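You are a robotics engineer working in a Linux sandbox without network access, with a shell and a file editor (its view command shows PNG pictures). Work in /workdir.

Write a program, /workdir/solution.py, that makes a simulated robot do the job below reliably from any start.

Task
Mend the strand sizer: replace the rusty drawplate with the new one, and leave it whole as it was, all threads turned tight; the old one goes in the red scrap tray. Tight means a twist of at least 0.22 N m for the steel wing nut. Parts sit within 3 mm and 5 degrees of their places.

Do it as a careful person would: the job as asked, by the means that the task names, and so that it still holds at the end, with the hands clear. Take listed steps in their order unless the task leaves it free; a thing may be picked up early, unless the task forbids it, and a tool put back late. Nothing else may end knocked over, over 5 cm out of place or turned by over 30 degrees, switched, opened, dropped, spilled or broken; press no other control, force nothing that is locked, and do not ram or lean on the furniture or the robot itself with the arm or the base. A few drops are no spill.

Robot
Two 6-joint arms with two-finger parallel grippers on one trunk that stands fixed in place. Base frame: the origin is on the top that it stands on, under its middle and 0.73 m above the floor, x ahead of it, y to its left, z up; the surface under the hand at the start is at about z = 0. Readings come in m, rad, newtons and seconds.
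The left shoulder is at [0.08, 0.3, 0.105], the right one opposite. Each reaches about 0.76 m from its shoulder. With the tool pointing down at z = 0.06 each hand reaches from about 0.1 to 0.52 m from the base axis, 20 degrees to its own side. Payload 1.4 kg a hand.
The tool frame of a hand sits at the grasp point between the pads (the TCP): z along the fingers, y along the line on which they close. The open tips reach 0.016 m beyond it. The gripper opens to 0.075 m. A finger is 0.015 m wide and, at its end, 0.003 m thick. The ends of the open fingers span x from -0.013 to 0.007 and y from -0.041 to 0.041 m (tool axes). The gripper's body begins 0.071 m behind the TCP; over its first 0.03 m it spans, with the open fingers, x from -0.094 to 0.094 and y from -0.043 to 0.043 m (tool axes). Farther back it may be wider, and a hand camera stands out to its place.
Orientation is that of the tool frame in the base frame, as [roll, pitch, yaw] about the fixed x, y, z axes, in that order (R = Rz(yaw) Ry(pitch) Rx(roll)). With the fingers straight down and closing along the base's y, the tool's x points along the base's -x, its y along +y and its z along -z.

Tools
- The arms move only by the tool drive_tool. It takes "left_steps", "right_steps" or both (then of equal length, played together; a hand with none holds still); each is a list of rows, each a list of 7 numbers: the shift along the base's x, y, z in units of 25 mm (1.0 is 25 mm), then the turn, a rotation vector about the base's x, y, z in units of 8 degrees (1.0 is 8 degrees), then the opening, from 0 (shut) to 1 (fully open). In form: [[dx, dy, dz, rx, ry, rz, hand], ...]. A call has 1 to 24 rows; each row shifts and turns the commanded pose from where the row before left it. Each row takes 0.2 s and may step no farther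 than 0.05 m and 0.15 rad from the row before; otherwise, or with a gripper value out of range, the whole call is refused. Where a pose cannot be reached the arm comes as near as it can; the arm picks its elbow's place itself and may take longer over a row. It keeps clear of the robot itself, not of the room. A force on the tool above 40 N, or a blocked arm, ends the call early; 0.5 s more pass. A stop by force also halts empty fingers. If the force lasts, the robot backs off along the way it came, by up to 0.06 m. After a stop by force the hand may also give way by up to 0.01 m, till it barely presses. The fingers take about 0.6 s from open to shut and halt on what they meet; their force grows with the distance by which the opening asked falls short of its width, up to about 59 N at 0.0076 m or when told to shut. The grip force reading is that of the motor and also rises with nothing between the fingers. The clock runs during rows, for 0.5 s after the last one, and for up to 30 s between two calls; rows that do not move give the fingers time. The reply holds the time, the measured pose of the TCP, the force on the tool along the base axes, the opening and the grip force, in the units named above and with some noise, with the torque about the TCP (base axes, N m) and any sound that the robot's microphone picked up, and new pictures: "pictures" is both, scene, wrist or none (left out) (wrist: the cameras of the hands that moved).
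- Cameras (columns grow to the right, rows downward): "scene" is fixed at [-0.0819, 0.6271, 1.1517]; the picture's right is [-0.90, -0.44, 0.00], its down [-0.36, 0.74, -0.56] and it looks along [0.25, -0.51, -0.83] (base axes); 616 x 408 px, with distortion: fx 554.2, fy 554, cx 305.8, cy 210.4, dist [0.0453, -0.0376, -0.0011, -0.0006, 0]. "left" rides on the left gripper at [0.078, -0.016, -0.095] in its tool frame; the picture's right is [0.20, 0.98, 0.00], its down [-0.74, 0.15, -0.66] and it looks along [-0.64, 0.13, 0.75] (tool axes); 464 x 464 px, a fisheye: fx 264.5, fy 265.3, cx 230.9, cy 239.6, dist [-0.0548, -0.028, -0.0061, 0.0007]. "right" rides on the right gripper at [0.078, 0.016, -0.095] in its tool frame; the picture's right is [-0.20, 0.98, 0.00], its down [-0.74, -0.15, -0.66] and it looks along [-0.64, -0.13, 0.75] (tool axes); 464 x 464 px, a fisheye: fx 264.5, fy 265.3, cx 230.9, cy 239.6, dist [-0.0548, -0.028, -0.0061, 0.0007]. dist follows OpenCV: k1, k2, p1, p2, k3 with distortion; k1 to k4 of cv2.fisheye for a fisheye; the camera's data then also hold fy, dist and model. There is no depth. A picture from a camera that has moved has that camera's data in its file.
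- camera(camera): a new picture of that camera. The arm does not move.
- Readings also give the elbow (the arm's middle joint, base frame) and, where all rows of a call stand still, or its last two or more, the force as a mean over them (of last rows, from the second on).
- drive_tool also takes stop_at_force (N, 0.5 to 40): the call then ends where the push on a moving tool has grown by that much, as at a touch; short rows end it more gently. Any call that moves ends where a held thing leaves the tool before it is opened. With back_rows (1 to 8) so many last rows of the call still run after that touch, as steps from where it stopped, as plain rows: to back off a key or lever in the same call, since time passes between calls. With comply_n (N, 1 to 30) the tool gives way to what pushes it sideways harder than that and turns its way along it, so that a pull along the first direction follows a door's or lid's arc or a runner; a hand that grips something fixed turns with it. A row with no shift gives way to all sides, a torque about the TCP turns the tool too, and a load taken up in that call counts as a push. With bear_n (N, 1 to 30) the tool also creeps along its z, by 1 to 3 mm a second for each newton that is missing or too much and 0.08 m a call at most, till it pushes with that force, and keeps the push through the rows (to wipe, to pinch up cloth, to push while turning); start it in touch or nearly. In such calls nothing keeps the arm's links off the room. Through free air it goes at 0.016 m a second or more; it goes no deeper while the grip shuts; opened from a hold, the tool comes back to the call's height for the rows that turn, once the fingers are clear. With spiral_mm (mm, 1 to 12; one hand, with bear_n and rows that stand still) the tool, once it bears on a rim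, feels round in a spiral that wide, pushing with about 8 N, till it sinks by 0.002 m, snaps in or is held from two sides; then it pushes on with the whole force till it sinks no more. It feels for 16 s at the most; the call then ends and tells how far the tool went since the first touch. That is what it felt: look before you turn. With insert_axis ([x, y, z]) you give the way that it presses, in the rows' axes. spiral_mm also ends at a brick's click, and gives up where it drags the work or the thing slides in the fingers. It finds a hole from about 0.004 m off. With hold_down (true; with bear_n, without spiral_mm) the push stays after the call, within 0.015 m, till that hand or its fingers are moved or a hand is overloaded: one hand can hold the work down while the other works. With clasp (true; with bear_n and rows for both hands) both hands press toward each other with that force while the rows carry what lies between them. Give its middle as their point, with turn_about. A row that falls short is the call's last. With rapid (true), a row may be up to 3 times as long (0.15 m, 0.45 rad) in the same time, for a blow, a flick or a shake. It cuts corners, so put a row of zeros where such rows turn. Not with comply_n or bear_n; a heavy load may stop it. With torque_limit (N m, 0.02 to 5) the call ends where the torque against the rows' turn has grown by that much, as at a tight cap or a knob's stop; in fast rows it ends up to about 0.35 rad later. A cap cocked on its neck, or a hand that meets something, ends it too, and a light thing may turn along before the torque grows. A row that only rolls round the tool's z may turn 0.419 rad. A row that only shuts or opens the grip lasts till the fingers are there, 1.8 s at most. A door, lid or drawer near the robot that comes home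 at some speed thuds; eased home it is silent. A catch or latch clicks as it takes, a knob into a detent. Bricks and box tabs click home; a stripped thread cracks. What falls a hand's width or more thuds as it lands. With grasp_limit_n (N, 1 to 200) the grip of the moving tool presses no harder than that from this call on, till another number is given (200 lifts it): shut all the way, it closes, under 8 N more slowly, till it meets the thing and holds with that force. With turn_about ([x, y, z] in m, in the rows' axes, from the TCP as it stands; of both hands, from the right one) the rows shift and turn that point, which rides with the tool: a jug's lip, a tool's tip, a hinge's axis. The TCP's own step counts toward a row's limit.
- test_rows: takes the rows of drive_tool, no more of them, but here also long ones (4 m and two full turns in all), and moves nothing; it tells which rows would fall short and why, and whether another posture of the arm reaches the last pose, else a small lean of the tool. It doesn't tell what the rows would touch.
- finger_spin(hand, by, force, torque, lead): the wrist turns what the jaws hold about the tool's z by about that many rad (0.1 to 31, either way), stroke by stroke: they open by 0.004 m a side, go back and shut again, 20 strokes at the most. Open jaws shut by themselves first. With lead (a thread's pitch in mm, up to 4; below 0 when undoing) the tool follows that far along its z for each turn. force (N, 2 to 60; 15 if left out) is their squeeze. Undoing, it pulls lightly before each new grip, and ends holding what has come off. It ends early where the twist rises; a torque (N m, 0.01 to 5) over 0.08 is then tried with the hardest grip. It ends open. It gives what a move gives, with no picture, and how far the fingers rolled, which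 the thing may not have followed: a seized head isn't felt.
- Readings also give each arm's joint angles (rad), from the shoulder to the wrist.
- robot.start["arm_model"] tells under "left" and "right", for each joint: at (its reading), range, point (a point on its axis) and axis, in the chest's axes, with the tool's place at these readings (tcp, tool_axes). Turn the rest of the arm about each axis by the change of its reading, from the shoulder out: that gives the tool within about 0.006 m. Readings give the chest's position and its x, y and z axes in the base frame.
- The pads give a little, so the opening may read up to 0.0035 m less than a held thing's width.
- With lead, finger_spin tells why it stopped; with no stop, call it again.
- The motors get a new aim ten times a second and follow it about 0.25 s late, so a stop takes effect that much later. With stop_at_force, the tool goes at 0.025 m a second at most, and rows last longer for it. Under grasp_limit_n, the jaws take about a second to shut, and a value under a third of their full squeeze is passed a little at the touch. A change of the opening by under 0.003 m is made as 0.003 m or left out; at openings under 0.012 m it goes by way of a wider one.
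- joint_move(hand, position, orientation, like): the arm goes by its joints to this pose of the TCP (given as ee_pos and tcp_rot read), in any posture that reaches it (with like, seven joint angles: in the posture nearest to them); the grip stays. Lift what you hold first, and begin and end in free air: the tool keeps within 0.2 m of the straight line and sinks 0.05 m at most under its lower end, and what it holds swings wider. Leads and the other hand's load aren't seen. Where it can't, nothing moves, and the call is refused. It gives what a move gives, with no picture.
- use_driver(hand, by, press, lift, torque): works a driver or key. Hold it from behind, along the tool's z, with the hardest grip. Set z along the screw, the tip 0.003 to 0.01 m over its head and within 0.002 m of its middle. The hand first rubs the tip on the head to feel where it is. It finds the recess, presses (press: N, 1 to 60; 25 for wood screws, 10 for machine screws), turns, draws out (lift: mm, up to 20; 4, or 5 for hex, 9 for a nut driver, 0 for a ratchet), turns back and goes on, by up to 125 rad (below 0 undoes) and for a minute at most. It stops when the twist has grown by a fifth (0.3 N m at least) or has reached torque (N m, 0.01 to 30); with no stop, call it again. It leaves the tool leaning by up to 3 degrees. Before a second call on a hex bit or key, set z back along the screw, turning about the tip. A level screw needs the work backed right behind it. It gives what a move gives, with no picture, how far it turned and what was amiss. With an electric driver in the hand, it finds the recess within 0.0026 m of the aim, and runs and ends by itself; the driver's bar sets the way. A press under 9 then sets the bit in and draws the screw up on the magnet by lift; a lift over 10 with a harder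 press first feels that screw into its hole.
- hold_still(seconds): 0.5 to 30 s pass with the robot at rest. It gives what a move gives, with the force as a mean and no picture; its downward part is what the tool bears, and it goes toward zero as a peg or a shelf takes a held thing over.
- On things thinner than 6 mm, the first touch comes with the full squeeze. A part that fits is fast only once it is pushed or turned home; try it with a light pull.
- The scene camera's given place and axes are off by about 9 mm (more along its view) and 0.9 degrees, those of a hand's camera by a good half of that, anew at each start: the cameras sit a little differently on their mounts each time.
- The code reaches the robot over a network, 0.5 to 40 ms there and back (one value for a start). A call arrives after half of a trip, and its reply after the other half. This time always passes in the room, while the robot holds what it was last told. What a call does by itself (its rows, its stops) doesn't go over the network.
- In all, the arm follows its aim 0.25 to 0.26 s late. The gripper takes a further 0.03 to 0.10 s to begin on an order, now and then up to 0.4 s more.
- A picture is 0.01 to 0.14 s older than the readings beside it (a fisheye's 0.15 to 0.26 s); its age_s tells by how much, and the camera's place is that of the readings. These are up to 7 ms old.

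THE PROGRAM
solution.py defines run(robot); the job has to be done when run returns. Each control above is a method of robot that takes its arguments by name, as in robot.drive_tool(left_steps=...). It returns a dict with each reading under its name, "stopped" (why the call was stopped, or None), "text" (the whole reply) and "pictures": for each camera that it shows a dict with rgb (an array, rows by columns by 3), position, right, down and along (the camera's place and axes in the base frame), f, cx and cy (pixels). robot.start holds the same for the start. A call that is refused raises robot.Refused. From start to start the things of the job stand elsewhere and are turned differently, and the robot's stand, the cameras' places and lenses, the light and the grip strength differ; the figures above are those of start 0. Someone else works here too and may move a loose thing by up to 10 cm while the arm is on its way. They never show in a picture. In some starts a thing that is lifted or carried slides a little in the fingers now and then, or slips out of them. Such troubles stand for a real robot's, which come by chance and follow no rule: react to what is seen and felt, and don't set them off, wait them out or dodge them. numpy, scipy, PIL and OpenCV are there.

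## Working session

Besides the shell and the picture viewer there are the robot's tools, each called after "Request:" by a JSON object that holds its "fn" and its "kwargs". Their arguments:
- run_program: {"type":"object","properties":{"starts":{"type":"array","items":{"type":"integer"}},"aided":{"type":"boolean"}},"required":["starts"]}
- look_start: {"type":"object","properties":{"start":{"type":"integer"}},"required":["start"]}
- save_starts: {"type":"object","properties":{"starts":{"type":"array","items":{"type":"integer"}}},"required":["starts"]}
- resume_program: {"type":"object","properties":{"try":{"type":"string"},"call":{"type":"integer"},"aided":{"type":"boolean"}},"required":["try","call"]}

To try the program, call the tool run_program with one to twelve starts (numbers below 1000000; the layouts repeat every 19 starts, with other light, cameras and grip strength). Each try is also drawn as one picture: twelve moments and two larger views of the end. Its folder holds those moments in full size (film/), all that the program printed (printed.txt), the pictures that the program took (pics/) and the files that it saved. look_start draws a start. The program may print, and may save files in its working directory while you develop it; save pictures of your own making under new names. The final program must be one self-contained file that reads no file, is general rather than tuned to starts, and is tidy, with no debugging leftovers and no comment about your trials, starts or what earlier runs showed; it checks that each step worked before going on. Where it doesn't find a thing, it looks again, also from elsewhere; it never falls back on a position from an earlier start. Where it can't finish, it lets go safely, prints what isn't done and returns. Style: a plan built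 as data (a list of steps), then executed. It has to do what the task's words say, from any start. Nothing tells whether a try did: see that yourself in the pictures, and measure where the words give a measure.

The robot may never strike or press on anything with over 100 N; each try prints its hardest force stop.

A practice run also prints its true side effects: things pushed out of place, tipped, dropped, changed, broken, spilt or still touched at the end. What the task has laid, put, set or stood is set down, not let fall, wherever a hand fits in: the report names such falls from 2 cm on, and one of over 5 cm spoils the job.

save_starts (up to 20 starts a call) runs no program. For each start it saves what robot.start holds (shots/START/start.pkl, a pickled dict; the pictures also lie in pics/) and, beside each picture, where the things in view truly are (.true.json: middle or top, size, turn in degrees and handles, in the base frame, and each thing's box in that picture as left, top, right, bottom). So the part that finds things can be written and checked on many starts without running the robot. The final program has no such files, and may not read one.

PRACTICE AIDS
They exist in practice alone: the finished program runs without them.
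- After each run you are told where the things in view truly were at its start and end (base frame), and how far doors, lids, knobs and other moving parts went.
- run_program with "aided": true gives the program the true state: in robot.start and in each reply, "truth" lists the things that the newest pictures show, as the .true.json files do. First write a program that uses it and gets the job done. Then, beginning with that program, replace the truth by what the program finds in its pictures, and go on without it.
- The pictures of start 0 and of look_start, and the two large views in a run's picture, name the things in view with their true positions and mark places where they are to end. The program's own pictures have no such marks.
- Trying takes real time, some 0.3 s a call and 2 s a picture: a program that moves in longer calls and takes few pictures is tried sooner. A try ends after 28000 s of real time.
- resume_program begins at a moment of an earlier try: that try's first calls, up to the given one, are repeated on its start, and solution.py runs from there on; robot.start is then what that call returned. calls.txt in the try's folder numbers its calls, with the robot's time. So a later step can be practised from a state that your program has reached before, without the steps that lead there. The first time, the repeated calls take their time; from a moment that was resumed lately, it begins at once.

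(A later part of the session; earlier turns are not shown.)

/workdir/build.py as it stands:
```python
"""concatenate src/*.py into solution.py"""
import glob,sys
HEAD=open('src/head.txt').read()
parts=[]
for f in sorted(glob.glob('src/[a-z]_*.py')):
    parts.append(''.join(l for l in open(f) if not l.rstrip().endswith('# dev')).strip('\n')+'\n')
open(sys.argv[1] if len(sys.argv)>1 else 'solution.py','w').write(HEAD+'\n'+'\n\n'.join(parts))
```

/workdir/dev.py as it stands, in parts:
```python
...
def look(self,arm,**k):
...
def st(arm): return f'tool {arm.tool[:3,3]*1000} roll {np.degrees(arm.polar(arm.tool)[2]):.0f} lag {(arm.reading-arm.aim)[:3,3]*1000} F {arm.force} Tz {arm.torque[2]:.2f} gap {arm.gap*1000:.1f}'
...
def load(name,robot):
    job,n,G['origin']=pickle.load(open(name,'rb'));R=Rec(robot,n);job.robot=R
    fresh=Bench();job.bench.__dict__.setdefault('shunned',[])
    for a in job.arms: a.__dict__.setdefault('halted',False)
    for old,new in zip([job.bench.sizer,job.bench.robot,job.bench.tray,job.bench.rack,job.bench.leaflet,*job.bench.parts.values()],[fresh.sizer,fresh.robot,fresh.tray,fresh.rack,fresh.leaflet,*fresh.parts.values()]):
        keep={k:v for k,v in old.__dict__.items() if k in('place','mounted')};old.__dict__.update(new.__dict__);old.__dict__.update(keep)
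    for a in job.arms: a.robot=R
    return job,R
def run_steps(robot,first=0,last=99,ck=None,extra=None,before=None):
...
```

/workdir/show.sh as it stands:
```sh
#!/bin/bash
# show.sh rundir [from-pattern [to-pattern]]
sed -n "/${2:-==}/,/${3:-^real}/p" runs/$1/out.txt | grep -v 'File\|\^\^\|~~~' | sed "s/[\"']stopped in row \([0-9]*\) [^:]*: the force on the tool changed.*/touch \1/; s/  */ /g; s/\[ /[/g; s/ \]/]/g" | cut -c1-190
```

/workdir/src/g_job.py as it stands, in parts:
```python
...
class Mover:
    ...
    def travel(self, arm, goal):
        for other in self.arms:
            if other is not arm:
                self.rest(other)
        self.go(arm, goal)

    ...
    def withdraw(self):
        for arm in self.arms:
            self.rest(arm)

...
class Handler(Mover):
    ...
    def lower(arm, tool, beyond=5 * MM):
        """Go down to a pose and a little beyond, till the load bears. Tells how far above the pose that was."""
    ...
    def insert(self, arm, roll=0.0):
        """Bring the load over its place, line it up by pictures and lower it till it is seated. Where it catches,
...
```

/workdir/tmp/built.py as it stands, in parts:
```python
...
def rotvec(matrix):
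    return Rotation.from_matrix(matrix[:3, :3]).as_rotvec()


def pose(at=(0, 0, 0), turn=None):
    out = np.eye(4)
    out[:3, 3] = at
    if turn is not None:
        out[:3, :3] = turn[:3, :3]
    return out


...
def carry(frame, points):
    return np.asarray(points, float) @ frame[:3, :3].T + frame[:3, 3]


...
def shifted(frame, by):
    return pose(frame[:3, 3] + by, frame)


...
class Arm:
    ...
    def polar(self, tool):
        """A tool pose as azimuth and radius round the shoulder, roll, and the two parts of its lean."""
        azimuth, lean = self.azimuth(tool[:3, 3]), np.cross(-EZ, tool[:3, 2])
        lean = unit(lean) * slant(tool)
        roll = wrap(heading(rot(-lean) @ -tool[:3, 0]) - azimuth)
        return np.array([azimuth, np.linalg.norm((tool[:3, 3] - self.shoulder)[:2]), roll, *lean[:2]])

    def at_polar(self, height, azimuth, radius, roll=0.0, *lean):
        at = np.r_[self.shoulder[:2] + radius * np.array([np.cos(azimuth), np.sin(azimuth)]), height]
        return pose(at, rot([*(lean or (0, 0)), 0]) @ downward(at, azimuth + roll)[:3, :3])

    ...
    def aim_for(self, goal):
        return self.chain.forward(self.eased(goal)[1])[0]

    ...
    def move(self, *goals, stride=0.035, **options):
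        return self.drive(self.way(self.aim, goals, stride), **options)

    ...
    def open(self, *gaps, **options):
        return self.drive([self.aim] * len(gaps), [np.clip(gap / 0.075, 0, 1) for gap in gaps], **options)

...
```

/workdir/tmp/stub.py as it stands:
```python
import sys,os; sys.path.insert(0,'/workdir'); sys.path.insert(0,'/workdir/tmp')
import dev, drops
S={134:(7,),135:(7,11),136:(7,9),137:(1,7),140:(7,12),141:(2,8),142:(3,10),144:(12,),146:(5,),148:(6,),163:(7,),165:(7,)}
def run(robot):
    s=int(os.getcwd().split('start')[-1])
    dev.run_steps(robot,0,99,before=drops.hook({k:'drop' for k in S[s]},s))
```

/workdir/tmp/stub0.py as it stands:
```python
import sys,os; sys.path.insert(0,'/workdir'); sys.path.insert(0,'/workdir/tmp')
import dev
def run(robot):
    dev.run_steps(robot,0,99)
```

```bash
cd /workdir && for s in 163 165; do echo "#### $s"; ./show.sh 030_start$s "== 7" "^real" | grep -v "felt\|go #\|look\|settle\|oddit" | cut -c1-165 | head -60; done; echo "### 146"; ./show.sh 030_start146 "== 5" "^real" | grep  "==\|Trouble\|choose\|parking\|identify\|LET\|clamp bar'\|!" | cut -c1-165 | head -60; grep -h "would meet" runs/030_start140/log.pkl -a -o -m1 | head -1; python3 - <<'EOF'
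import pickle
for n,k,r in pickle.load(open('/workdir/runs/030_start140/log.pkl','rb')):
    if 'out of reach' in r.get('text',''): print(k, r['text'][:900])
EOF
```

```text
#### 163
== 7 put_on new plate call 255 t=514.2 real 1306
 choose #255 t=514.2 new plate right [0. 0. 50.] w 3/24 makeshift 0.00 lean 0 roll 130
 follow #261 t=530.6 new plate True [-1.67 -252.2 6.57 -0. 0. 0.12]
 follow #264 t=533.6 new plate True [-2.03 -251.47 7.43 -0. 0. 0.28]
 grip #266 t=535.9 tool [-2.05 -252.13 56.92] roll 132 lag [1.3 -1.1 0.2] F [-0.19 1. -0.1] Tz -0.00 gap 2.0
 truth [('drawplate', -1, -250, 34, -90.0, 1)]
 truth [('drawplate', -1, -250, 58, -90.0, 1)]
 lift #269 t=538.7 tool [-2.01 -251.85 81.54] roll 131 lag [1.3 -0.8 -1.2] F [-0.09 1.2 -2.7] Tz -0.01 gap 2.0
LET GO new plate row 10
Trouble: the new plate has slipped out of the fingers
 truth [('clamp bar', 87, -149, 8, 92.0, 0), ('drawplate', 126, -137, 10, -85.0, 108), ('leaflet', 250, -135, 133, -82.0, 0)]
 lopsided 0.6461182044635123
 identify #332 t=660.3 new plate near [115.67 -142.08 0.] True merit 1.16 [99.25 -139.92 20.6] tilt 109
Trouble: no hand gets at the new plate
 identify #350 t=704.8 new plate near [109.13 -117.77 0.] False merit 0.00 None
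Trouble: the new plate is nowhere to be seen
 lopsided 0.3578884769116243
 identify #440 t=872.0 new plate near [114.61 -130.75 0.] True merit 1.10 [100.45 -140.49 18.88] tilt 105
Trouble: no hand gets at the new plate
 lopsided 0.5724347194673225
 identify #458 t=913.8 new plate near [107.48 -122.62 0.] True merit 1.14 [100.2 -140.28 20.47] tilt 110
Trouble: no hand gets at the new plate
 lopsided 0.6769491357994978
 identify #475 t=952.3 new plate near [112.92 -128.8 0.] True merit 1.14 [99.89 -140.46 21.16] tilt 110
Trouble: no hand gets at the new plate
 identify #550 t=1094.5 new plate near [66.99 311.83 0.] False merit 0.00 None
Trouble: the new plate is nowhere to be seen
 lopsided 0.6729956521564043
 identify #612 t=1202.9 new plate near [120.08 -143.78 0.] True merit 1.24 [100.54 -140.15 13.64] tilt 102
Trouble: no hand gets at the new plate
GAVE UP
real 3181.0469329357147 cpu 330.21718473
#### 165
== 7 put_on new plate call 256 t=441.8 real 1173
 choose #256 t=441.8 new plate right [0. 0. 50.] w 3/24 makeshift 0.00 lean 0 roll 119
 follow #262 t=455.8 new plate True [0.13 -250.65 7.38 -0. 0. 0.41]
 follow #264 t=458.0 new plate True [-0.43 -250.87 7.41 -0. 0. 0.11]
 grip #266 t=460.3 tool [-0.5 -250.55 57.39] roll 119 lag [0.3 -0.4 -0.5] F [0.4 0.6 -0.2] Tz -0.03 gap 1.9
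 truth [('drawplate', -1, -250, 60, -90.0, 0)]
 lift #269 t=462.8 tool [-0.93 -251.15 83.65] roll 119 lag [-0.1 -1. -0.2] F [0.4 0.1 -1.7] Tz 0.02 gap 1.9
LET GO new plate row 6
 ! 271 ['heard: thud']
Trouble: the new plate has slipped out of the fingers
 truth [('drawplate', -16, -4, 25, -165.0, 90)]
 lopsided -0.44660268577211837
 identify #290 t=497.0 new plate near [-7.95 -2.44 22.] True merit 1.58 [-8.19 -31.2 25.48] tilt 89
 choose #290 t=497.0 new plate right [14.91 -42.23 27.5] w 55/75 makeshift 3.50 lean 15 roll 143
 ! 293 ['right hand out of reach, approached as far as the arm can: row 3 (row 3: the arm would meet the']
Trouble: the right arm was stopped: out of reach
 choose #295 t=523.2 new plate right [14.91 -42.23 27.5] w 55/75 makeshift 3.50 lean 15 roll 143
 ! 298 ['right hand out of reach, approached as far as the arm can: row 2 (row 2: the arm would meet the']
Trouble: the right arm was stopped: out of reach
 choose #300 t=530.5 new plate left [12.5 -38.18 27.5] w 55/75 makeshift 2.45 lean 1 roll -88
 ! 307 ['left hand out of reach, approached as far as the arm can: row 4 (row 4: the arm would meet the ']
Trouble: the left arm was stopped: out of reach
 choose #309 t=552.2 new plate right [14.91 -42.23 27.5] w 55/75 makeshift 3.50 lean 15 roll 143
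 ! 316 ['right hand out of reach, approached as far as the arm can: row 2 (row 2: the arm would meet the']
Trouble: the right arm was stopped: out of reach
 choose #318 t=573.9 new plate left [12.5 -38.18 27.5] w 55/75 makeshift 2.45 lean 1 roll -88
 ! 325 ['left hand out of reach, approached as far as the arm can: row 4 (row 4: the arm would meet the ']
Trouble: the left arm was stopped: out of reach
 choose #327 t=595.3 new plate right [14.91 -42.23 27.5] w 55/75 makeshift 3.50 lean 15 roll 143
 ! 334 ['right hand out of reach, approached as far as the arm can: row 3 (row 3: the arm would meet the']
Trouble: the right arm was stopped: out of reach
 choose #336 t=617.4 new plate right [13.31 -45.94 27.5] w 55/75 makeshift 3.65 lean 30 roll -38
 follow #341 t=629.0 new plate True [-9.98 -31.38 25.26 -57.69 -74.64 -57.66]
 follow #343 t=630.7 new plate True [-10.35 -30.99 25.27 -57.6 -74.73 -57.63]
 grip #345 t=633.3 tool [-60.97 -17.23 39.03] roll -39 lag [-0.2 0.3 0.4] F [-0.49 -1.2 0.3] Tz 0.00 gap 54.5
 truth [('drawplate', -16, -5, 25, -164.0, 90)]
 truth [('drawplate', -18, -5, 48, -164.0, 90)]
 lift #348 t=636.2 tool [-63.46 -17.29 62.01] roll -39 lag [-2.4 0.6 -2.2] F [-0.1 -0.1 -1.7] Tz 0.02 gap 54.5
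 parking #348 t=636.2 new plate [-103.75 -393.82 1.5 -90.73 -52.38 -90.73]
 truth [('drawplate', -92, -367, 26, 150.0, 90)]
 ! 356 [touch 2
 lower #356 t=660.3 above 6.4 tool [-130.87 -348.38 20.4] roll 48 lag [0. 0. 0.] F [0.39 1. -0.] Tz -0.03 gap 54.5
Trouble: something is in the way of the new plate
GAVE UP
 parking #357 t=661.9 new plate [110. -407.5 1.5 -69.28 -69.28 -69.28]
 truth [('drawplate', 110, -380, 29, 180.0, 90)]
 ! 362 [touch 3
 lower #362 t=669.2 above 5.3 tool [66.07 -382.2 19.31] roll 43 lag [0. 0. 0.] F [0.1 -0.2 0.7] Tz -0.00 gap 54.5
 release #365 t=672.2 tool [66.63 -380.53 33.68] roll 43 lag [0.6 1.7 -0.9] F [-0.3 -0.2 -2.2] Tz -0.02 gap 75.1
 truth [('drawplate', 112, -383, 1, 180.0, 90)]
 follow #366 t=672.2 new plate False [112.1 -409.62 7.2 -69.41 -69.74 -69.4]
Trouble: the new plate is not where it was
 lopsided -0.5723818530615739
 identify #382 t=698.0 new plate near [109.77 -384.5 0.] True merit 1.42 [111.52 -410.58 1.73] tilt 91
real 2102.8209421634674 cpu 161.123324002
### 146
== 5 take_off clamp bar call 200 t=356.2 real 946
 choose #200 t=356.2 clamp bar right [0. 0. 19.5] w 34/55 makeshift 0.00 lean 0 roll 46
 truth [('clamp bar', 1, 1, 141, -90.0, 0)]
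 parking #211 t=373.5 clamp bar [-100. 70. 0. 0. 0. 0.]
LET GO clamp bar row 4
 ! 213 ['heard: thud']
Trouble: the clamp bar has slipped out of the fingers
 truth [('clamp bar', -69, 59, 8, -92.0, 0)]
 identify #234 t=407.9 clamp bar near [-66.84 57.52 0.] True merit 1.69 [-68.62 58.59 -0.49] tilt 0
== 6 scrap rusty plate call 234 t=407.9 real 1078
 choose #234 t=407.9 rusty plate right [0. -15. 50.] w 3/24 makeshift 0.00 lean 0 roll 49
 ! 255 [touch 5
== 7 put_on new plate call 260 t=459.5 real 1200
 choose #260 t=459.5 new plate right [0. 0. 50.] w 3/24 makeshift 0.00 lean 0 roll 118
 ! 288 [touch 5
== 8 put_on clamp bar call 292 t=507.6 real 1344
Trouble: no hand gets at the clamp bar
 identify #311 t=537.5 clamp bar near [-66.74 57.55 0.] True merit 1.69 [-68.3 58.56 -1.14] tilt 0
Trouble: no hand gets at the clamp bar
 identify #329 t=584.1 clamp bar near [-66.66 57.34 0.] True merit 1.70 [-68.46 58.44 -0.87] tilt 0
Trouble: no hand gets at the clamp bar
 identify #347 t=631.6 clamp bar near [-66.68 57.55 0.] True merit 1.70 [-68.25 58.5 -1.11] tilt 0
Trouble: no hand gets at the clamp bar
 identify #365 t=676.0 clamp bar near [-66.71 57.58 0.] True merit 1.71 [-68.35 58.54 -0.99] tilt 0
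Trouble: no hand gets at the clamp bar
 identify #383 t=720.3 clamp bar near [-66.67 57.58 0.] True merit 1.69 [-68.45 58.55 -1.] tilt 0
Trouble: no hand gets at the clamp bar
 identify #401 t=761.7 clamp bar near [-66.7 57.55 0.] True merit 1.68 [-68.15 58.39 -1.25] tilt 0
Trouble: no hand gets at the clamp bar
 identify #419 t=803.0 clamp bar near [-66.65 57.28 0.] True merit 1.69 [-68.3 58.43 -1.09] tilt 0
Trouble: no hand gets at the clamp bar
would meet
{'right_steps': [[np.float64(-0.023999999999999997), np.float64(0.004), np.float64(-1.292), np.float64(-0.04870141258611997), np.float64(0.08594366926962349), np.float64(0.013607747634357051), 1.0], [np.float64(-0.027999999999999997), np.float64(0.0), np.float64(-1.2879999999999998), np.float64(-0.04870141258611997), np.float64(0.08594366926962349), np.float64(0.012891550390443523), 1.0], [np.float64(-0.023999999999999997), np.float64(0.004), np.float64(-1.292), np.float64(-0.04870141258611997), np.float64(0.08594366926962349), np.float64(0.013607747634357051), 1.0]]} clock: 549.4
left_ee_pos: [0.2503, 0.331, 0.165]
left_tcp_rot: [-3.119, -0.047, -2.894]
left_wrist_force: [0.4, 0.5, 0.4]
left_ft_torque: [-0.01, 0.01, -0.02]
left_finger_gap: 0.0751
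left_finger_force: 0.0
left_joint angles: [-0.195, -0.084, 0.0, 1.756, 1.515, 1.545, 0.052]
left_elbow: [0.0579, 0.3001, 0.3679]
right_ee_pos: [0.1603, -0.2473, 0.1177]
right_tcp_rot: [3.121, -0.025, 1.698]
right_wrist_force: [0.7, 1.1, 0.3]
right_ft_torque: [-0.01, 0.0, 0.0]
right_finger_gap: 0.0745
right_finger_force: 0.1
right_joint angles: [0.044, -0.681, 0.0, 2.306, 1.497, 1.545, 1.487]
right_elbow: [-0.0859, -0.306, 0.3097]
right hand out of reach, approached as far as the arm can: row 1 (row 1: the arm would meet the robot's body; short by 0.025 m and 0.017 rad)
right joints allow a turn about the tool's z of: [0.0, -3.84]
chest position: [-0.0, -0.0003, 0.1051]
chest axes: [[1.0, 0.0, 0.0], [0.0, 1.0
```

```bash
cd /workdir && for s in 148 136 137 141 142 144; do echo "### $s"; ./show.sh 030_start$s "== 0" "^real" | grep  "Trouble\|makeshift [1-9]\|identify\|LET\|square_up\|comes_off.*True.*roll -" | cut -c1-135 | head -40; done
```

```text
### 148
LET GO rusty plate row 0
Trouble: the rusty plate has slipped out of the fingers
 identify #270 t=451.5 rusty plate near [10.12 -3.62 22.] False merit 0.00 None
 identify #286 t=478.9 rusty plate near [-0.69 -12.69 22.] False merit 0.00 None
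 identify #296 t=500.4 rusty plate near [10.82 -12.57 22.] False merit 0.00 None
Trouble: the right arm was stopped: something holds it up
 identify #337 t=578.5 rusty plate near [10.63 -3.36 22.] False merit 0.00 None
 identify #353 t=611.8 rusty plate near [-1.43 -14.31 22.] True merit 1.21 [1.22 -21.47 50.09] tilt 30
Trouble: the rusty plate is not where it was
 identify #388 t=691.1 rusty plate near [13.06 -2.32 22.] False merit 0.00 None
 identify #396 t=712.1 rusty plate near [18.84 -8.81 22.] False merit 0.00 None
 identify #412 t=739.5 rusty plate near [-1.14 -15.07 22.] False merit 0.00 None
 identify #422 t=760.0 rusty plate near [8.1 -10.03 22.] False merit 0.00 None
Trouble: the right arm was stopped: something holds it up
 identify #466 t=838.9 rusty plate near [11.55 -1.8 22.] False merit 0.00 None
 identify #474 t=856.7 rusty plate near [19.55 -8.32 22.] False merit 0.00 None
 identify #491 t=886.0 rusty plate near [-1.09 -13.79 22.] False merit 0.00 None
 identify #501 t=906.6 rusty plate near [8.86 -11.51 22.] False merit 0.00 None
Trouble: the right arm was stopped: something holds it up
 identify #542 t=985.4 rusty plate near [13.71 -0.68 22.] False merit 0.00 None
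 identify #550 t=1002.6 rusty plate near [16.23 -3.62 22.] False merit 0.00 None
 identify #566 t=1030.5 rusty plate near [-0.13 -13.35 22.] False merit 0.00 None
 identify #576 t=1050.3 rusty plate near [9.63 -10.16 22.] True merit 1.31 [1.55 -24.5 56.02] tilt 37
### 136
LET GO new plate row 10
Trouble: the new plate has slipped out of the fingers
 identify #291 t=507.9 new plate near [70.47 -3.44 0.] True merit 1.28 [43.55 -2.89 25.42] tilt 110
 choose #291 t=507.9 new plate right [10.87 -36.29 27.5] w 55/64 makeshift 2.63 lean 25 roll 51
 square_up #343 t=590.0 tool [-30.51 14.4 96.29] roll -22 lag [1.3 -2.1 -1.7] F [-0.49 2.2 -2.1] Tz 0.00 gap 2.0
LET GO right collar row 0
Trouble: the right collar has slipped out of the fingers
 identify #457 t=723.1 right collar near [110.37 -123.08 0.] True merit 1.52 [106.87 -124.64 0.07] tilt 0
Trouble: the right wing nut has slipped out of the fingers
 identify #629 t=978.9 right wing nut near [102. 44.4 0.] True merit 1.11 [98.46 49.54 0.] tilt 0
### 137
LET GO right wing nut row 6
Trouble: the right wing nut has slipped out of the fingers
 identify #99 t=187.4 right wing nut near [-34.52 -119.76 0.] True merit 1.09 [-40.63 -119.85 22.08] tilt 0
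LET GO new plate row 9
Trouble: the new plate has slipped out of the fingers
 identify #316 t=558.3 new plate near [-134.26 -82.83 0.] True merit 1.40 [-163.43 -85.89 2.6] tilt 72
 choose #316 t=558.3 new plate left [-15.5 0.2 27.5] w 55/64 makeshift 5.03 lean 18 roll 17
 choose #342 t=649.4 new plate left [-14. 37.98 27.5] w 55/75 makeshift 3.50 lean 0 roll -90
 square_up #391 t=720.8 tool [-29.37 -15.58 96.65] roll 32 lag [0.7 -1. -2.6] F [-1.21 -1.08 -1.8] Tz -0.03 gap 2.0
### 141
LET GO left wing nut row 5
Trouble: the left wing nut has slipped out of the fingers
 identify #159 t=301.3 left wing nut near [0. 74. 117.5] False merit 0.00 None
 identify #177 t=332.4 left wing nut near [113.89 142.99 0.] True merit 1.30 [111.8 155.71 9.43] tilt 90
 choose #177 t=332.4 left wing nut left [-3.11 15.69 5.6] w 11/32 makeshift 2.30 lean 30 roll 33
LET GO clamp bar row 2
Trouble: the clamp bar has slipped out of the fingers
 identify #359 t=623.5 clamp bar near [-180.24 11.97 0.] True merit 1.70 [-180.78 7.14 16.27] tilt 90
 choose #359 t=623.5 clamp bar right [-15.5 -0.08 8.] w 16/37 makeshift 2.60 lean 0 roll -6
### 142
LET GO left collar row 0
Trouble: the left collar has slipped out of the fingers
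 identify #178 t=345.6 left collar near [0. 74. 96.] True merit 1.48 [0.15 74.32 96.08] tilt 0
LET GO left collar row 0
Trouble: the left collar has slipped out of the fingers
 identify #411 t=662.6 left collar near [145.41 -54.62 0.] True merit 1.15 [140.54 -50.25 0.21] tilt 0
Trouble: the left arm was stopped: something holds it up
### 144
LET GO right wing nut row 8
Trouble: the right wing nut has slipped out of the fingers
 identify #498 t=928.0 right wing nut near [137.01 -169.3 0.] True merit 1.26 [146.1 -168.47 13.86] tilt 120
 choose #498 t=928.0 right wing nut right [4.04 15.48 5.6] w 11/20 makeshift 2.63 lean 34 roll 62
```

```bash
cd /workdir && ./show.sh 030_start165 "identify #290" "choose #318" | grep -v felt | cut -c1-160; python3 - <<'EOF'
import pickle
for n,k,r in pickle.load(open('/workdir/runs/030_start165/log.pkl','rb')):
    if 'out of reach' in r.get('text',''):
        side='left' if 'left_steps' in k else 'right'
        print(side,r[side+'_ee_pos'],r[side+'_tcp_rot'],r[side+'_joint angles'],[l for l in r['text'].split('\n') if 'out of reach' in l])
EOF
ls runs/030_start165/film; sed -n '292,294p;306,308p' runs/030_start165/calls.txt
```

```text
 identify #290 t=497.0 new plate near [-7.95 -2.44 22.] True merit 1.58 [-8.19 -31.2 25.48] tilt 89
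 choose #290 t=497.0 new plate right [14.91 -42.23 27.5] w 55/75 makeshift 3.50 lean 15 roll 143
 ! 293 ['right hand out of reach, approached as far as the arm can: row 3 (row 3: the arm would meet the']
Trouble: the right arm was stopped: out of reach
 choose #295 t=523.2 new plate right [14.91 -42.23 27.5] w 55/75 makeshift 3.50 lean 15 roll 143
 ! 298 ['right hand out of reach, approached as far as the arm can: row 2 (row 2: the arm would meet the']
Trouble: the right arm was stopped: out of reach
 choose #300 t=530.5 new plate left [12.5 -38.18 27.5] w 55/75 makeshift 2.45 lean 1 roll -88
 go #304 t=541.7 tool [31.48 -194.09 164.7] roll 0 lag [0.2 -0.4 -0.3] F [1.1 -0.29 -0.3] Tz 0.03 gap 75.1
 ! 307 ['left hand out of reach, approached as far as the arm can: row 4 (row 4: the arm would meet the ']
Trouble: the left arm was stopped: out of reach
 choose #309 t=552.2 new plate right [14.91 -42.23 27.5] w 55/75 makeshift 3.50 lean 15 roll 143
 go #312 t=562.5 tool [37.02 466.02 163.32] roll -0 lag [-1. 0.4 -1.5] F [-1.09 -0.81 -0.3] Tz 0.01 gap 75.1
 ! 316 ['right hand out of reach, approached as far as the arm can: row 2 (row 2: the arm would meet the']
Trouble: the right arm was stopped: out of reach
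 choose #318 t=573.9 new plate left [12.5 -38.18 27.5] w 55/75 makeshift 2.45 lean 1 roll -88
right [0.1736, -0.1511, 0.1172] [-2.99, -0.424, 0.246] [1.417, -0.822, 0.0, 2.496, 1.15, 1.892, -2.054] ["right hand out of reach, approached as far as the arm can: row 3 (row 3: the arm would meet the robot's body; short by 0.029 m and 0.0 rad)"]
right [0.1667, -0.1529, 0.1246] [-2.991, -0.422, 0.255] [1.477, -0.824, 0.0, 2.464, 1.203, 1.906, -2.004] ["right hand out of reach, approached as far as the arm can: row 2 (row 2: the arm would meet the robot's body; short by 0.004 m and 0.0 rad)"]
left [0.1537, -0.166, 0.0577] [3.101, 0.019, 0.251] [1.459, 0.848, 0.0, 0.888, 1.363, 1.559, -1.429] ['left hand out of reach, approached as far as the arm can: row 4 (row 4: the arm would meet the other arm; short by 0.01 m and 0.017 rad)']
right [0.1705, -0.1544, 0.1235] [-2.99, -0.419, 0.245] [1.438, -0.831, 0.0, 2.47, 1.194, 1.895, -2.032] ["right hand out of reach, approached as far as the arm can: row 2 (row 2: the arm would meet the robot's body; short by 0.005 m and 0.0 rad)"]
left [0.1568, -0.1632, 0.0554] [3.105, 0.016, 0.253] [1.454, 0.84, 0.0, 0.913, 1.351, 1.56, -1.435] ['left hand out of reach, approached as far as the arm can: row 4 (row 4: the arm would meet the other arm; short by 0.009 m and 0.017 rad)']
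right [0.1712, -0.1505, 0.1169] [-2.995, -0.414, 0.25] [1.429, -0.813, 0.0, 2.489, 1.159, 1.887, -2.042] ["right hand out of reach, approached as far as the arm can: row 3 (row 3: the arm would meet the robot's body; short by 0.03 m and 0.0 rad)"]
00_0s.png
01_23s.png
02_69s.png
03_91s.png
04_118s.png
05_149s.png
06_220s.png
07_275s.png
08_349s.png
09_432s.png
10_613s.png
11_716s.png
292 520.1 s drive_tool
293 521.3 s drive_tool
294 522.0 s drive_tool
306 548.8 s drive_tool
307 550.1 s drive_tool
308 550.9 s drive_tool
```

```bash
cd /workdir && ./show.sh 030_start148 "== 6" "== 7" | grep -B5 -A4 "holds it up" | grep -v "oddit\|felt" | cut -c1-160 | head -40; ./show.sh 030_start142 "== 10" "== 11" | grep -B8 -A6 "holds it up" | grep -v "oddit\|felt" | cut -c1-160; python3 - <<'EOF'
import pickle,numpy as np
for s in (148,142):
  L=pickle.load(open(f'/workdir/runs/030_start{s}/log.pkl','rb'))
  for i,(n,k,r) in enumerate(L):
    if n=='drive_tool':
        side='left' if 'left_steps' in k else 'right'
        F=np.array(r[side+'_wrist_force'])
        if np.linalg.norm(F)>4 and len(k[side+'_steps'])>3 and r[side+'_finger_gap']>.07: print(s,i,side,r[side+'_ee_pos'],np.round(r[side+'_tcp_rot'],2),F,len(k[side+'_steps']))
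EOF
```

```text
 go #308 t=532.0 tool [23.26 419.98 164.46] roll 1 lag [0.3 -1.6 -0.5] F [0.2 0.1 1.] Tz -0.02 gap 19.9
 go #310 t=535.3 tool [40.37 -50.76 122.82] roll -56 lag [-1.5 0. 0.7] F [1.61 0.98 1.7] Tz -0.00 gap 75.0
 look 311 right tool [40.47 -50.1 125.31] located True jump [0.1 0.66 2.49 0.23 -0.19 0.12]
 go #312 t=538.2 tool [37.62 -31.55 120.77] roll -0 lag [-0.5 0.1 -0.6] F [-0.1 0.1 -0.4] Tz -0.04 gap 75.0
 look 313 right tool [38.07 -32.09 119.53] located True jump [0.45 -0.54 -1.24 -0.05 0.09 -0.82]
Trouble: the right arm was stopped: something holds it up
 go #318 t=547.4 tool [18.89 -5.63 151.07] roll -56 lag [-0.7 -2.3 -0.7] F [1.31 0.38 0.7] Tz 0.03 gap 75.0
 look 319 right tool [18.45 -4.46 150.63] located True jump [-0.44 1.18 -0.45 0.07 -0.26 1.22]
 truth [('drawplate', -1, -8, 78, -93.0, 38)]
 go #320 t=550.2 tool [11.51 13.48 151.09] roll -1 lag [-1.5 -1.6 -0.8] F [-0.92 -1.59 0.7] Tz -0.03 gap 75.0
--
 go #436 t=794.0 tool [44.78 -51.28 124.43] roll -56 lag [1.6 1.5 2.2] F [1.01 0.49 0.] Tz -0.00 gap 75.0
 look 437 right tool [44.79 -51.51 126.94] located True jump [0.01 -0.23 2.5 0.11 -0.12 0.]
 go #439 t=797.4 tool [41.34 -31.84 123.28] roll -1 lag [1.5 1.3 1.2] F [0.7 -0.11 0.2] Tz -0.01 gap 75.0
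 look 440 right tool [41.84 -31.68 121.99] located True jump [0.5 0.16 -1.29 -0.02 -0. 0.05]
 truth [('key stave', 105, 855, 73, 180.0, 0)]
Trouble: the right arm was stopped: something holds it up
 go #446 t=807.3 tool [20.68 -4.37 153.] roll -56 lag [1. -1. 1.2] F [1.01 0.99 0.9] Tz 0.01 gap 75.0
 look 447 right tool [20.35 -3.58 152.74] located True jump [-0.34 0.79 -0.26 0.09 -0.02 0.27]
 go #448 t=809.9 tool [13.44 13.88 151.37] roll -0 lag [0.5 -1.3 -0.5] F [-0.51 -0.79 -0.1] Tz 0.00 gap 75.0
 look 449 right tool [14.17 13.34 151.4] located True jump [0.73 -0.54 0.03 0. -0.04 -0.74]
--
 go #513 t=938.7 tool [23.8 421.75 166.11] roll 0 lag [0.4 0.1 1.1] F [-1.19 0.72 -0.] Tz -0.01 gap 44.1
 go #515 t=942.0 tool [40.92 -53.94 122.4] roll -56 lag [-1.9 -1.4 0.3] F [1. 0.29 1.2] Tz 0.01 gap 75.0
 look 516 right tool [40.88 -54.09 124.48] located True jump [-0.03 -0.16 2.08 0.09 -0.07 -0.06]
 go #517 t=944.6 tool [39.6 -34.87 122.42] roll -0 lag [0.7 -1.7 0.9] F [0.3 -0. -0.1] Tz -0.05 gap 75.0
 look 518 right tool [40. -34.82 121.38] located True jump [0.4 0.05 -1.05 0.06 0.04 -0.68]
Trouble: the right arm was stopped: something holds it up
 go #523 t=953.8 tool [17.71 -5.5 151.2] roll -56 lag [-1.9 -2.3 -0.5] F [0.82 1.69 0.1] Tz 0.02 gap 75.0
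 look 524 right tool [17.5 -4.75 150.33] located True jump [-0.2 0.75 -0.87 0.05 -0.16 1.21]
 go #525 t=956.5 tool [9.81 13.25 151.72] roll -1 lag [-2.9 -2.1 -0.3] F [0.82 1.69 0.8] Tz -0.03 gap 75.0
 look 526 right tool [10.39 11.95 151.7] located True jump [0.58 -1.31 -0.02 -0.13 0.04 -0.94]
 look 407 left tool [149.35 -61.97 54.04] located False jump [-0. 0. 0. 0. -0. -0.]
 go #410 t=662.6 tool [151.66 -42.05 54.18] roll 58 lag [-0.9 -1.4 -1.9] F [4.61 -1.77 0.5] Tz -0.03 gap 74.9
 look 411 left tool [151.57 -42.28 54.09] located True jump [-0.09 -0.23 -0.08 -0.02 0. -0.01]
 identify #411 t=662.6 left collar near [145.41 -54.62 0.] True merit 1.15 [140.54 -50.25 0.21] tilt 0
 choose #411 t=662.6 left collar left [0. 0. 18.5] w 21/42 makeshift 0.00 lean 0 roll 10
Trouble: the left arm was stopped: something holds it up
 choose #416 t=672.0 left collar left [0. 0. 18.5] w 21/42 makeshift 0.00 lean 0 roll -20
 go #418 t=675.6 tool [132.93 -42.76 41.34] roll -20 lag [0. 0. 0.] F [-2.81 1.38 -0.1] Tz -0.01 gap 74.9
 look 420 left tool [133.94 -42.25 39.77] located True jump [0.99 0.9 -0.78 0.15 -0.11 0.1]
 follow #420 t=676.5 left collar True [139.41 -50.69 -0.42 -0. 0. -0.23]
 settle #422 t=678.5 miss 1.2 tool [138.27 -50.34 39.3] roll -20 lag [-2.6 2.7 -0.3] F [-2.81 1.28 -1.3] Tz 0.01 gap 42.1
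 look 424 left tool [136.92 -48.76 19.39] located True jump [-1.31 0.51 -0.1 0.17 0.27 0.02]
148 314 right [0.2704, -0.0957, 0.1226] [-3.07  0.06 -1.35] [5.  6.1 3.6] 8
148 441 right [0.2712, -0.1016, 0.1232] [-3.09  0.05 -1.38] [4.7 4.4 4.5] 8
148 519 right [0.271, -0.1006, 0.1232] [-3.08  0.05 -1.36] [4.3 6.7 4.1] 8
142 406 left [0.4307, -0.0128, 0.0547] [3.11 0.15 2.38] [-3.1  2.9 -0.8] 8
```

```bash
cd /workdir && cat > solution.py <<'EOF'
import sys,os; sys.path.insert(0,'/workdir'); sys.path.insert(0,'/workdir/tmp')
import dev
from dev import *
def rows_of(arm,aims):
    rows,at=[],arm.aim
    for aim in aims:
        step=np.r_[aim[:3,3]-at[:3,3],rotvec(aim@inv(at))];at=aim
        rows.append([*(step[:3]/.025),*(step[3:]/(8*DEG)),1.0])
    return rows
def extra(job,R):
    job.withdraw()
    L,Rt=job.arms
    for arm,goals in ((Rt,[Rt.at_polar(.12,.05,.113,-107*DEG),Rt.at_polar(.04,.05,.113,-107*DEG)]),(Rt,[Rt.at_polar(.12,.05,.2,-107*DEG),Rt.at_polar(.04,.05,.2,-107*DEG)]),
                      (L,[L.at_polar(.1,-78*DEG,.47,-88*DEG),L.at_polar(.04,-78*DEG,.47,-88*DEG)])):
        r=R.test_rows(**{arm.side+'_steps':rows_of(arm,[arm.aim_for(g) for g in goals])})
        print({k:v for k,v in r.items() if not k.startswith(('left_','right_'))})
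    bar=job.bench.parts['clamp bar'];top=carry(bar.place,bar.middle)+EZ*.008
    arm=Rt;tool=arm.at_polar(top[2]+TIP,*arm.polar(pose(top))[:2],30*DEG)
    job.travel(arm,shifted(tool,EZ*.03));arm.open(0);job.bench.look(arm)
    job.lower(arm,tool)
    print(st(arm))
    r=arm.move(arm.tool,shifted(arm.tool,EX*-.03),stride=.005,bear_n=6)
    print(r,arm.reply['text'],st(arm))
    arm.move(shifted(arm.tool,EZ*.04));print(st(arm));job.bench.look(arm)
def run(robot):
    dev.run_steps(robot,8,9,ck='030_start146',extra=extra)
EOF
```

```text
(no output)
```

Request:
{"fn": "resume_program", "kwargs": {"try": "030_start146", "call": 292, "aided": true}}

```text
start 146: the program ran to its end; ended at 525 s after 14 calls; force stops 0; side effects: none; picture: runs/031_start146/film.png
truly, at the start (base frame, m): new drawplate middle [0.23, -0.39, 0.034], turned -90.0 degrees; green clamp bar middle [0.23, -0.14, 0.088], turned -90.0 degrees; brass collar middle [0.23, -0.066, 0.103], turned -90.0 degrees; brass collar middle [0.23, -0.214, 0.103], turned -90.0 degrees; steel wing nut middle [0.23, -0.066, 0.122], turned -90.0 degrees; steel wing nut middle [0.23, -0.214, 0.122], turned -90.0 degrees; rusty drawplate middle [0.23, -0.14, 0.052], turned -90.0 degrees; sizer scrap top [0.25, 0.12, 0.004], turned -90.0 degrees; leaflet middle [0.497, -0.22, 0.133], turned -79.0 degrees; red scrap tray middle [0.25, 0.12, 0.015], turned -90.0 degrees; narrow key stave middle [0.335, 0.62, 0.073], turned 180.0 degrees
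truly, at the end (base frame, m): new drawplate middle [0.23, -0.14, 0.052], turned -90.0 degrees; green clamp bar middle [0.149, -0.082, 0.008], turned -85.0 degrees; steel wing nut middle [0.142, 0.088, 0.012], turned -27.0 degrees; steel wing nut middle [0.33, -0.221, 0.012], turned 90.0 degrees; rusty drawplate middle [0.229, 0.119, 0.005], turned -94.0 degrees; sizer scrap top [0.25, 0.12, 0.004], turned -90.0 degrees; red scrap tray middle [0.25, 0.12, 0.015], turned -90.0 degrees; narrow key stave middle [0.335, 0.62, 0.073], turned 180.0 degrees; leaflet middle [0.497, -0.22, 0.133], turned -79.0 degrees
```

```bash
cd /workdir && cut -c1-700 runs/031_start146/out.txt
```

```text
       truth [(' wing nut', -88, 228, 12, -27.0, 0), (' wing nut', 100, -81, 12, 90.0, 0), ('clamp bar', -69, 59, 8, -92.0, 0), ('crap tray', 20, 260, 15, -90.0, 0), ('drawplate', -1, 259, 5, -94.0, 90), ('drawplate', 0, 0, 52, -90.0, 0), ('key stave', 105, 760, 73, 180.0, 0), ('leaflet', 267, -80, 133, -79.0, 0), ('ss collar', 79, -269, 7, 150.0, 0), ('ss collar', 79, -180, 7, 180.0, 0)]
  go #294 t=512.8 tool [  33.11 -191.82  164.06] roll 0 lag [ 1.5  0.4 -1. ] F [ 0.9  -0.09  0.1 ] Tz 0.01 gap 23.9
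   ! 295 ['every row is in reach']
{'stopped': None, 'text': 'every row is in reach', 'every row is in reach': '', 'truth': [{'name': 'new drawplate', 'centre': [0.23, -0.14, 0.052], 'size': [0.11, 0.003, 0.055], 'yaw': -90.0, 'tilt': 0, 'foot_top_z': [0.024, 0.079]}, {'name': 'green clamp bar', 'centre': [0.161, -0.081, 0.008], 'size': [0.184, 0.034, 0.016], 'yaw': -92.0, 'tilt': 0, 'foot_top_z': [0.0, 0.016]}, {'name': 'brass collar', 'centre': [0.309, -0.32, 0.007], 'size': [0.021, 0.022, 0.014], 'yaw': 180.0, 'tilt': 0, 'foot_top_z': [0.0, 0.014]}, {'name': 'brass collar', 'centre': [0.309, -0.409, 0.007], 'size': [0.021, 0.022, 0.014], 'yaw': 150.0, 'tilt': 0, 'foot_top_z': [0.0, 0.014]}, {'name': 'steel wing nut', 'cent
   ! 296 ['every row is in reach']
{'stopped': None, 'text': 'every row is in reach', 'every row is in reach': '', 'truth': [{'name': 'new drawplate', 'centre': [0.23, -0.14, 0.052], 'size': [0.11, 0.003, 0.055], 'yaw': -90.0, 'tilt': 0, 'foot_top_z': [0.024, 0.079]}, {'name': 'green clamp bar', 'centre': [0.161, -0.081, 0.008], 'size': [0.184, 0.034, 0.016], 'yaw': -92.0, 'tilt': 0, 'foot_top_z': [0.0, 0.016]}, {'name': 'brass collar', 'centre': [0.309, -0.32, 0.007], 'size': [0.021, 0.022, 0.014], 'yaw': 180.0, 'tilt': 0, 'foot_top_z': [0.0, 0.014]}, {'name': 'brass collar', 'centre': [0.309, -0.409, 0.007], 'size': [0.021, 0.022, 0.014], 'yaw': 150.0, 'tilt': 0, 'foot_top_z': [0.0, 0.014]}, {'name': 'steel wing nut', 'cent
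   ! 297 ['left hand would fall short: row 2 (row 2: the arm would meet the other arm; short by 0.046 m an']
{'stopped': None, 'text': 'left hand would fall short: row 2 (row 2: the arm would meet the other arm; short by 0.046 m and 0.035 rad; no clear posture reaches the last pose from here; it does with the tool turned by [-0.262, -0.07, 0.0] rad about the base axes)', 'left hand would fall short': 'row 2 (row 2: the arm would meet the other arm; short by 0.046 m and 0.035 rad; no clear posture reaches the last pose from here; it does with the tool turned by [-0.262, -0.07, 0.0] rad about the base axes)', 'truth': [{'name': 'new drawplate', 'centre': [0.23, -0.14, 0.052], 'size': [0.11, 0.003, 0.055], 'yaw': -90.0, 'tilt': 0, 'foot_top_z': [0.024, 0.079]}, {'name': 'green clamp bar', 'centre': [0
  go #299 t=517.4 tool [-69.17  56.73  60.87] roll 30 lag [-0.5 -1.7 -0.3] F [-0.3  0.2  1.2] Tz -0.06 gap 23.9
  look 301 right tool [-69.66  55.78  58.94] located True jump [ 0.1  -0.55 -1.18 -0.1   0.02 -0.03]
   ! 303 ['stopped in row 5 (right hand): the force on the tool changed by as much as was asked; the comma']
  lower #303 t=521.7 above 2.0 tool [-67.15  59.75  32.99] roll 30 lag [0. 0. 0.] F [-0.6  -0.11 -0.9 ] Tz -0.01 gap 0.0
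tool [-67.15  59.75  32.99] roll 30 lag [0. 0. 0.] F [-0.6  -0.11 -0.9 ] Tz -0.01 gap 0.0
None clock: 523.8
left_ee_pos: [0.2708, 0.3317, 0.1643]
left_tcp_rot: [-3.119, 0.038, -2.958]
left_wrist_force: [0.1, -0.1, -0.2]
left_ft_torque: [-0.02, 0.0, 0.01]
left_finger_gap: 0.0749
left_finger_force: 0.1
left_joint angles: [-0.169, -0.082, 0.0, 1.742, 1.442, 1.548, 0.014]
left_elbow: [0.0582, 0.3001, 0.3679]
right_ee_pos: [0.14, -0.0743, 0.0347]
right_tcp_rot: [-3.091, 0.01, -1.429]
right_wrist_force: [3.2, 0.8, 6.9]
right_ft_torque: [0.03, 0.02, -0.03]
right_finger_gap: 0.0
right_finger_force: 45.6
right_joint angles: [1.33, 0.068, 0.0, 2.122, 0.923, 1.614, -0.382]
right_elbow: [0.069, -0.263, 0.3679]
right joints allow a turn about the tool's z of: [2.618, -1.745]
chest position: [-0.0002, 0.0002, 0.1051]
chest axes: [[1.0, 0.0, 0.0], [0.0, 1.0, 0.0], [0.0, 0.0, 1.0]] tool [-87.76  59.82  32.83] roll 26 lag [ 9.4 -0.  -0.2] F [3.19 0.84 6.9 ] Tz -0.03 gap 0.0
tool [-88.8   60.88  69.75] roll 26 lag [-1.1  1.1 -3.4] F [-0.18 -1.4  -1.7 ] Tz -0.01 gap 0.0
  look 306 right tool [-89.25  60.66  67.45] located True jump [-0.44 -0.22 -2.3  -0.01  0.2  -0.14]
       truth [('clamp bar', -81, 58, 8, -85.0, 0)]
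real 26.76612091064453 cpu 2.264042323
```

```bash
cd /workdir && ls && wc -l src/* && cat solution.py | head -60 && cat build.py dev.py drops.py tmp/stub.py tmp/stub0.py
```

```text
__pycache__
ba.py
build.py
dev.py
dev0.py
drops.py
dv.py
ed.py
exp.py
kin.py
pics
runs
shapes_dev.py
sheet.py
shots
show.sh
solution.py
src
start0
stats.py
t1.py
t2.py
t3.py
t4.py
tmp
vis0.py
      0 src/__pycache__
    102 src/a_geom.py
     73 src/b_solids.py
    237 src/c_view.py
    188 src/d_things.py
    260 src/e_arm.py
    364 src/f_bench.py
    785 src/g_job.py
      5 src/head.txt
   2014 totalwc: src/__pycache__: Is a directory
```

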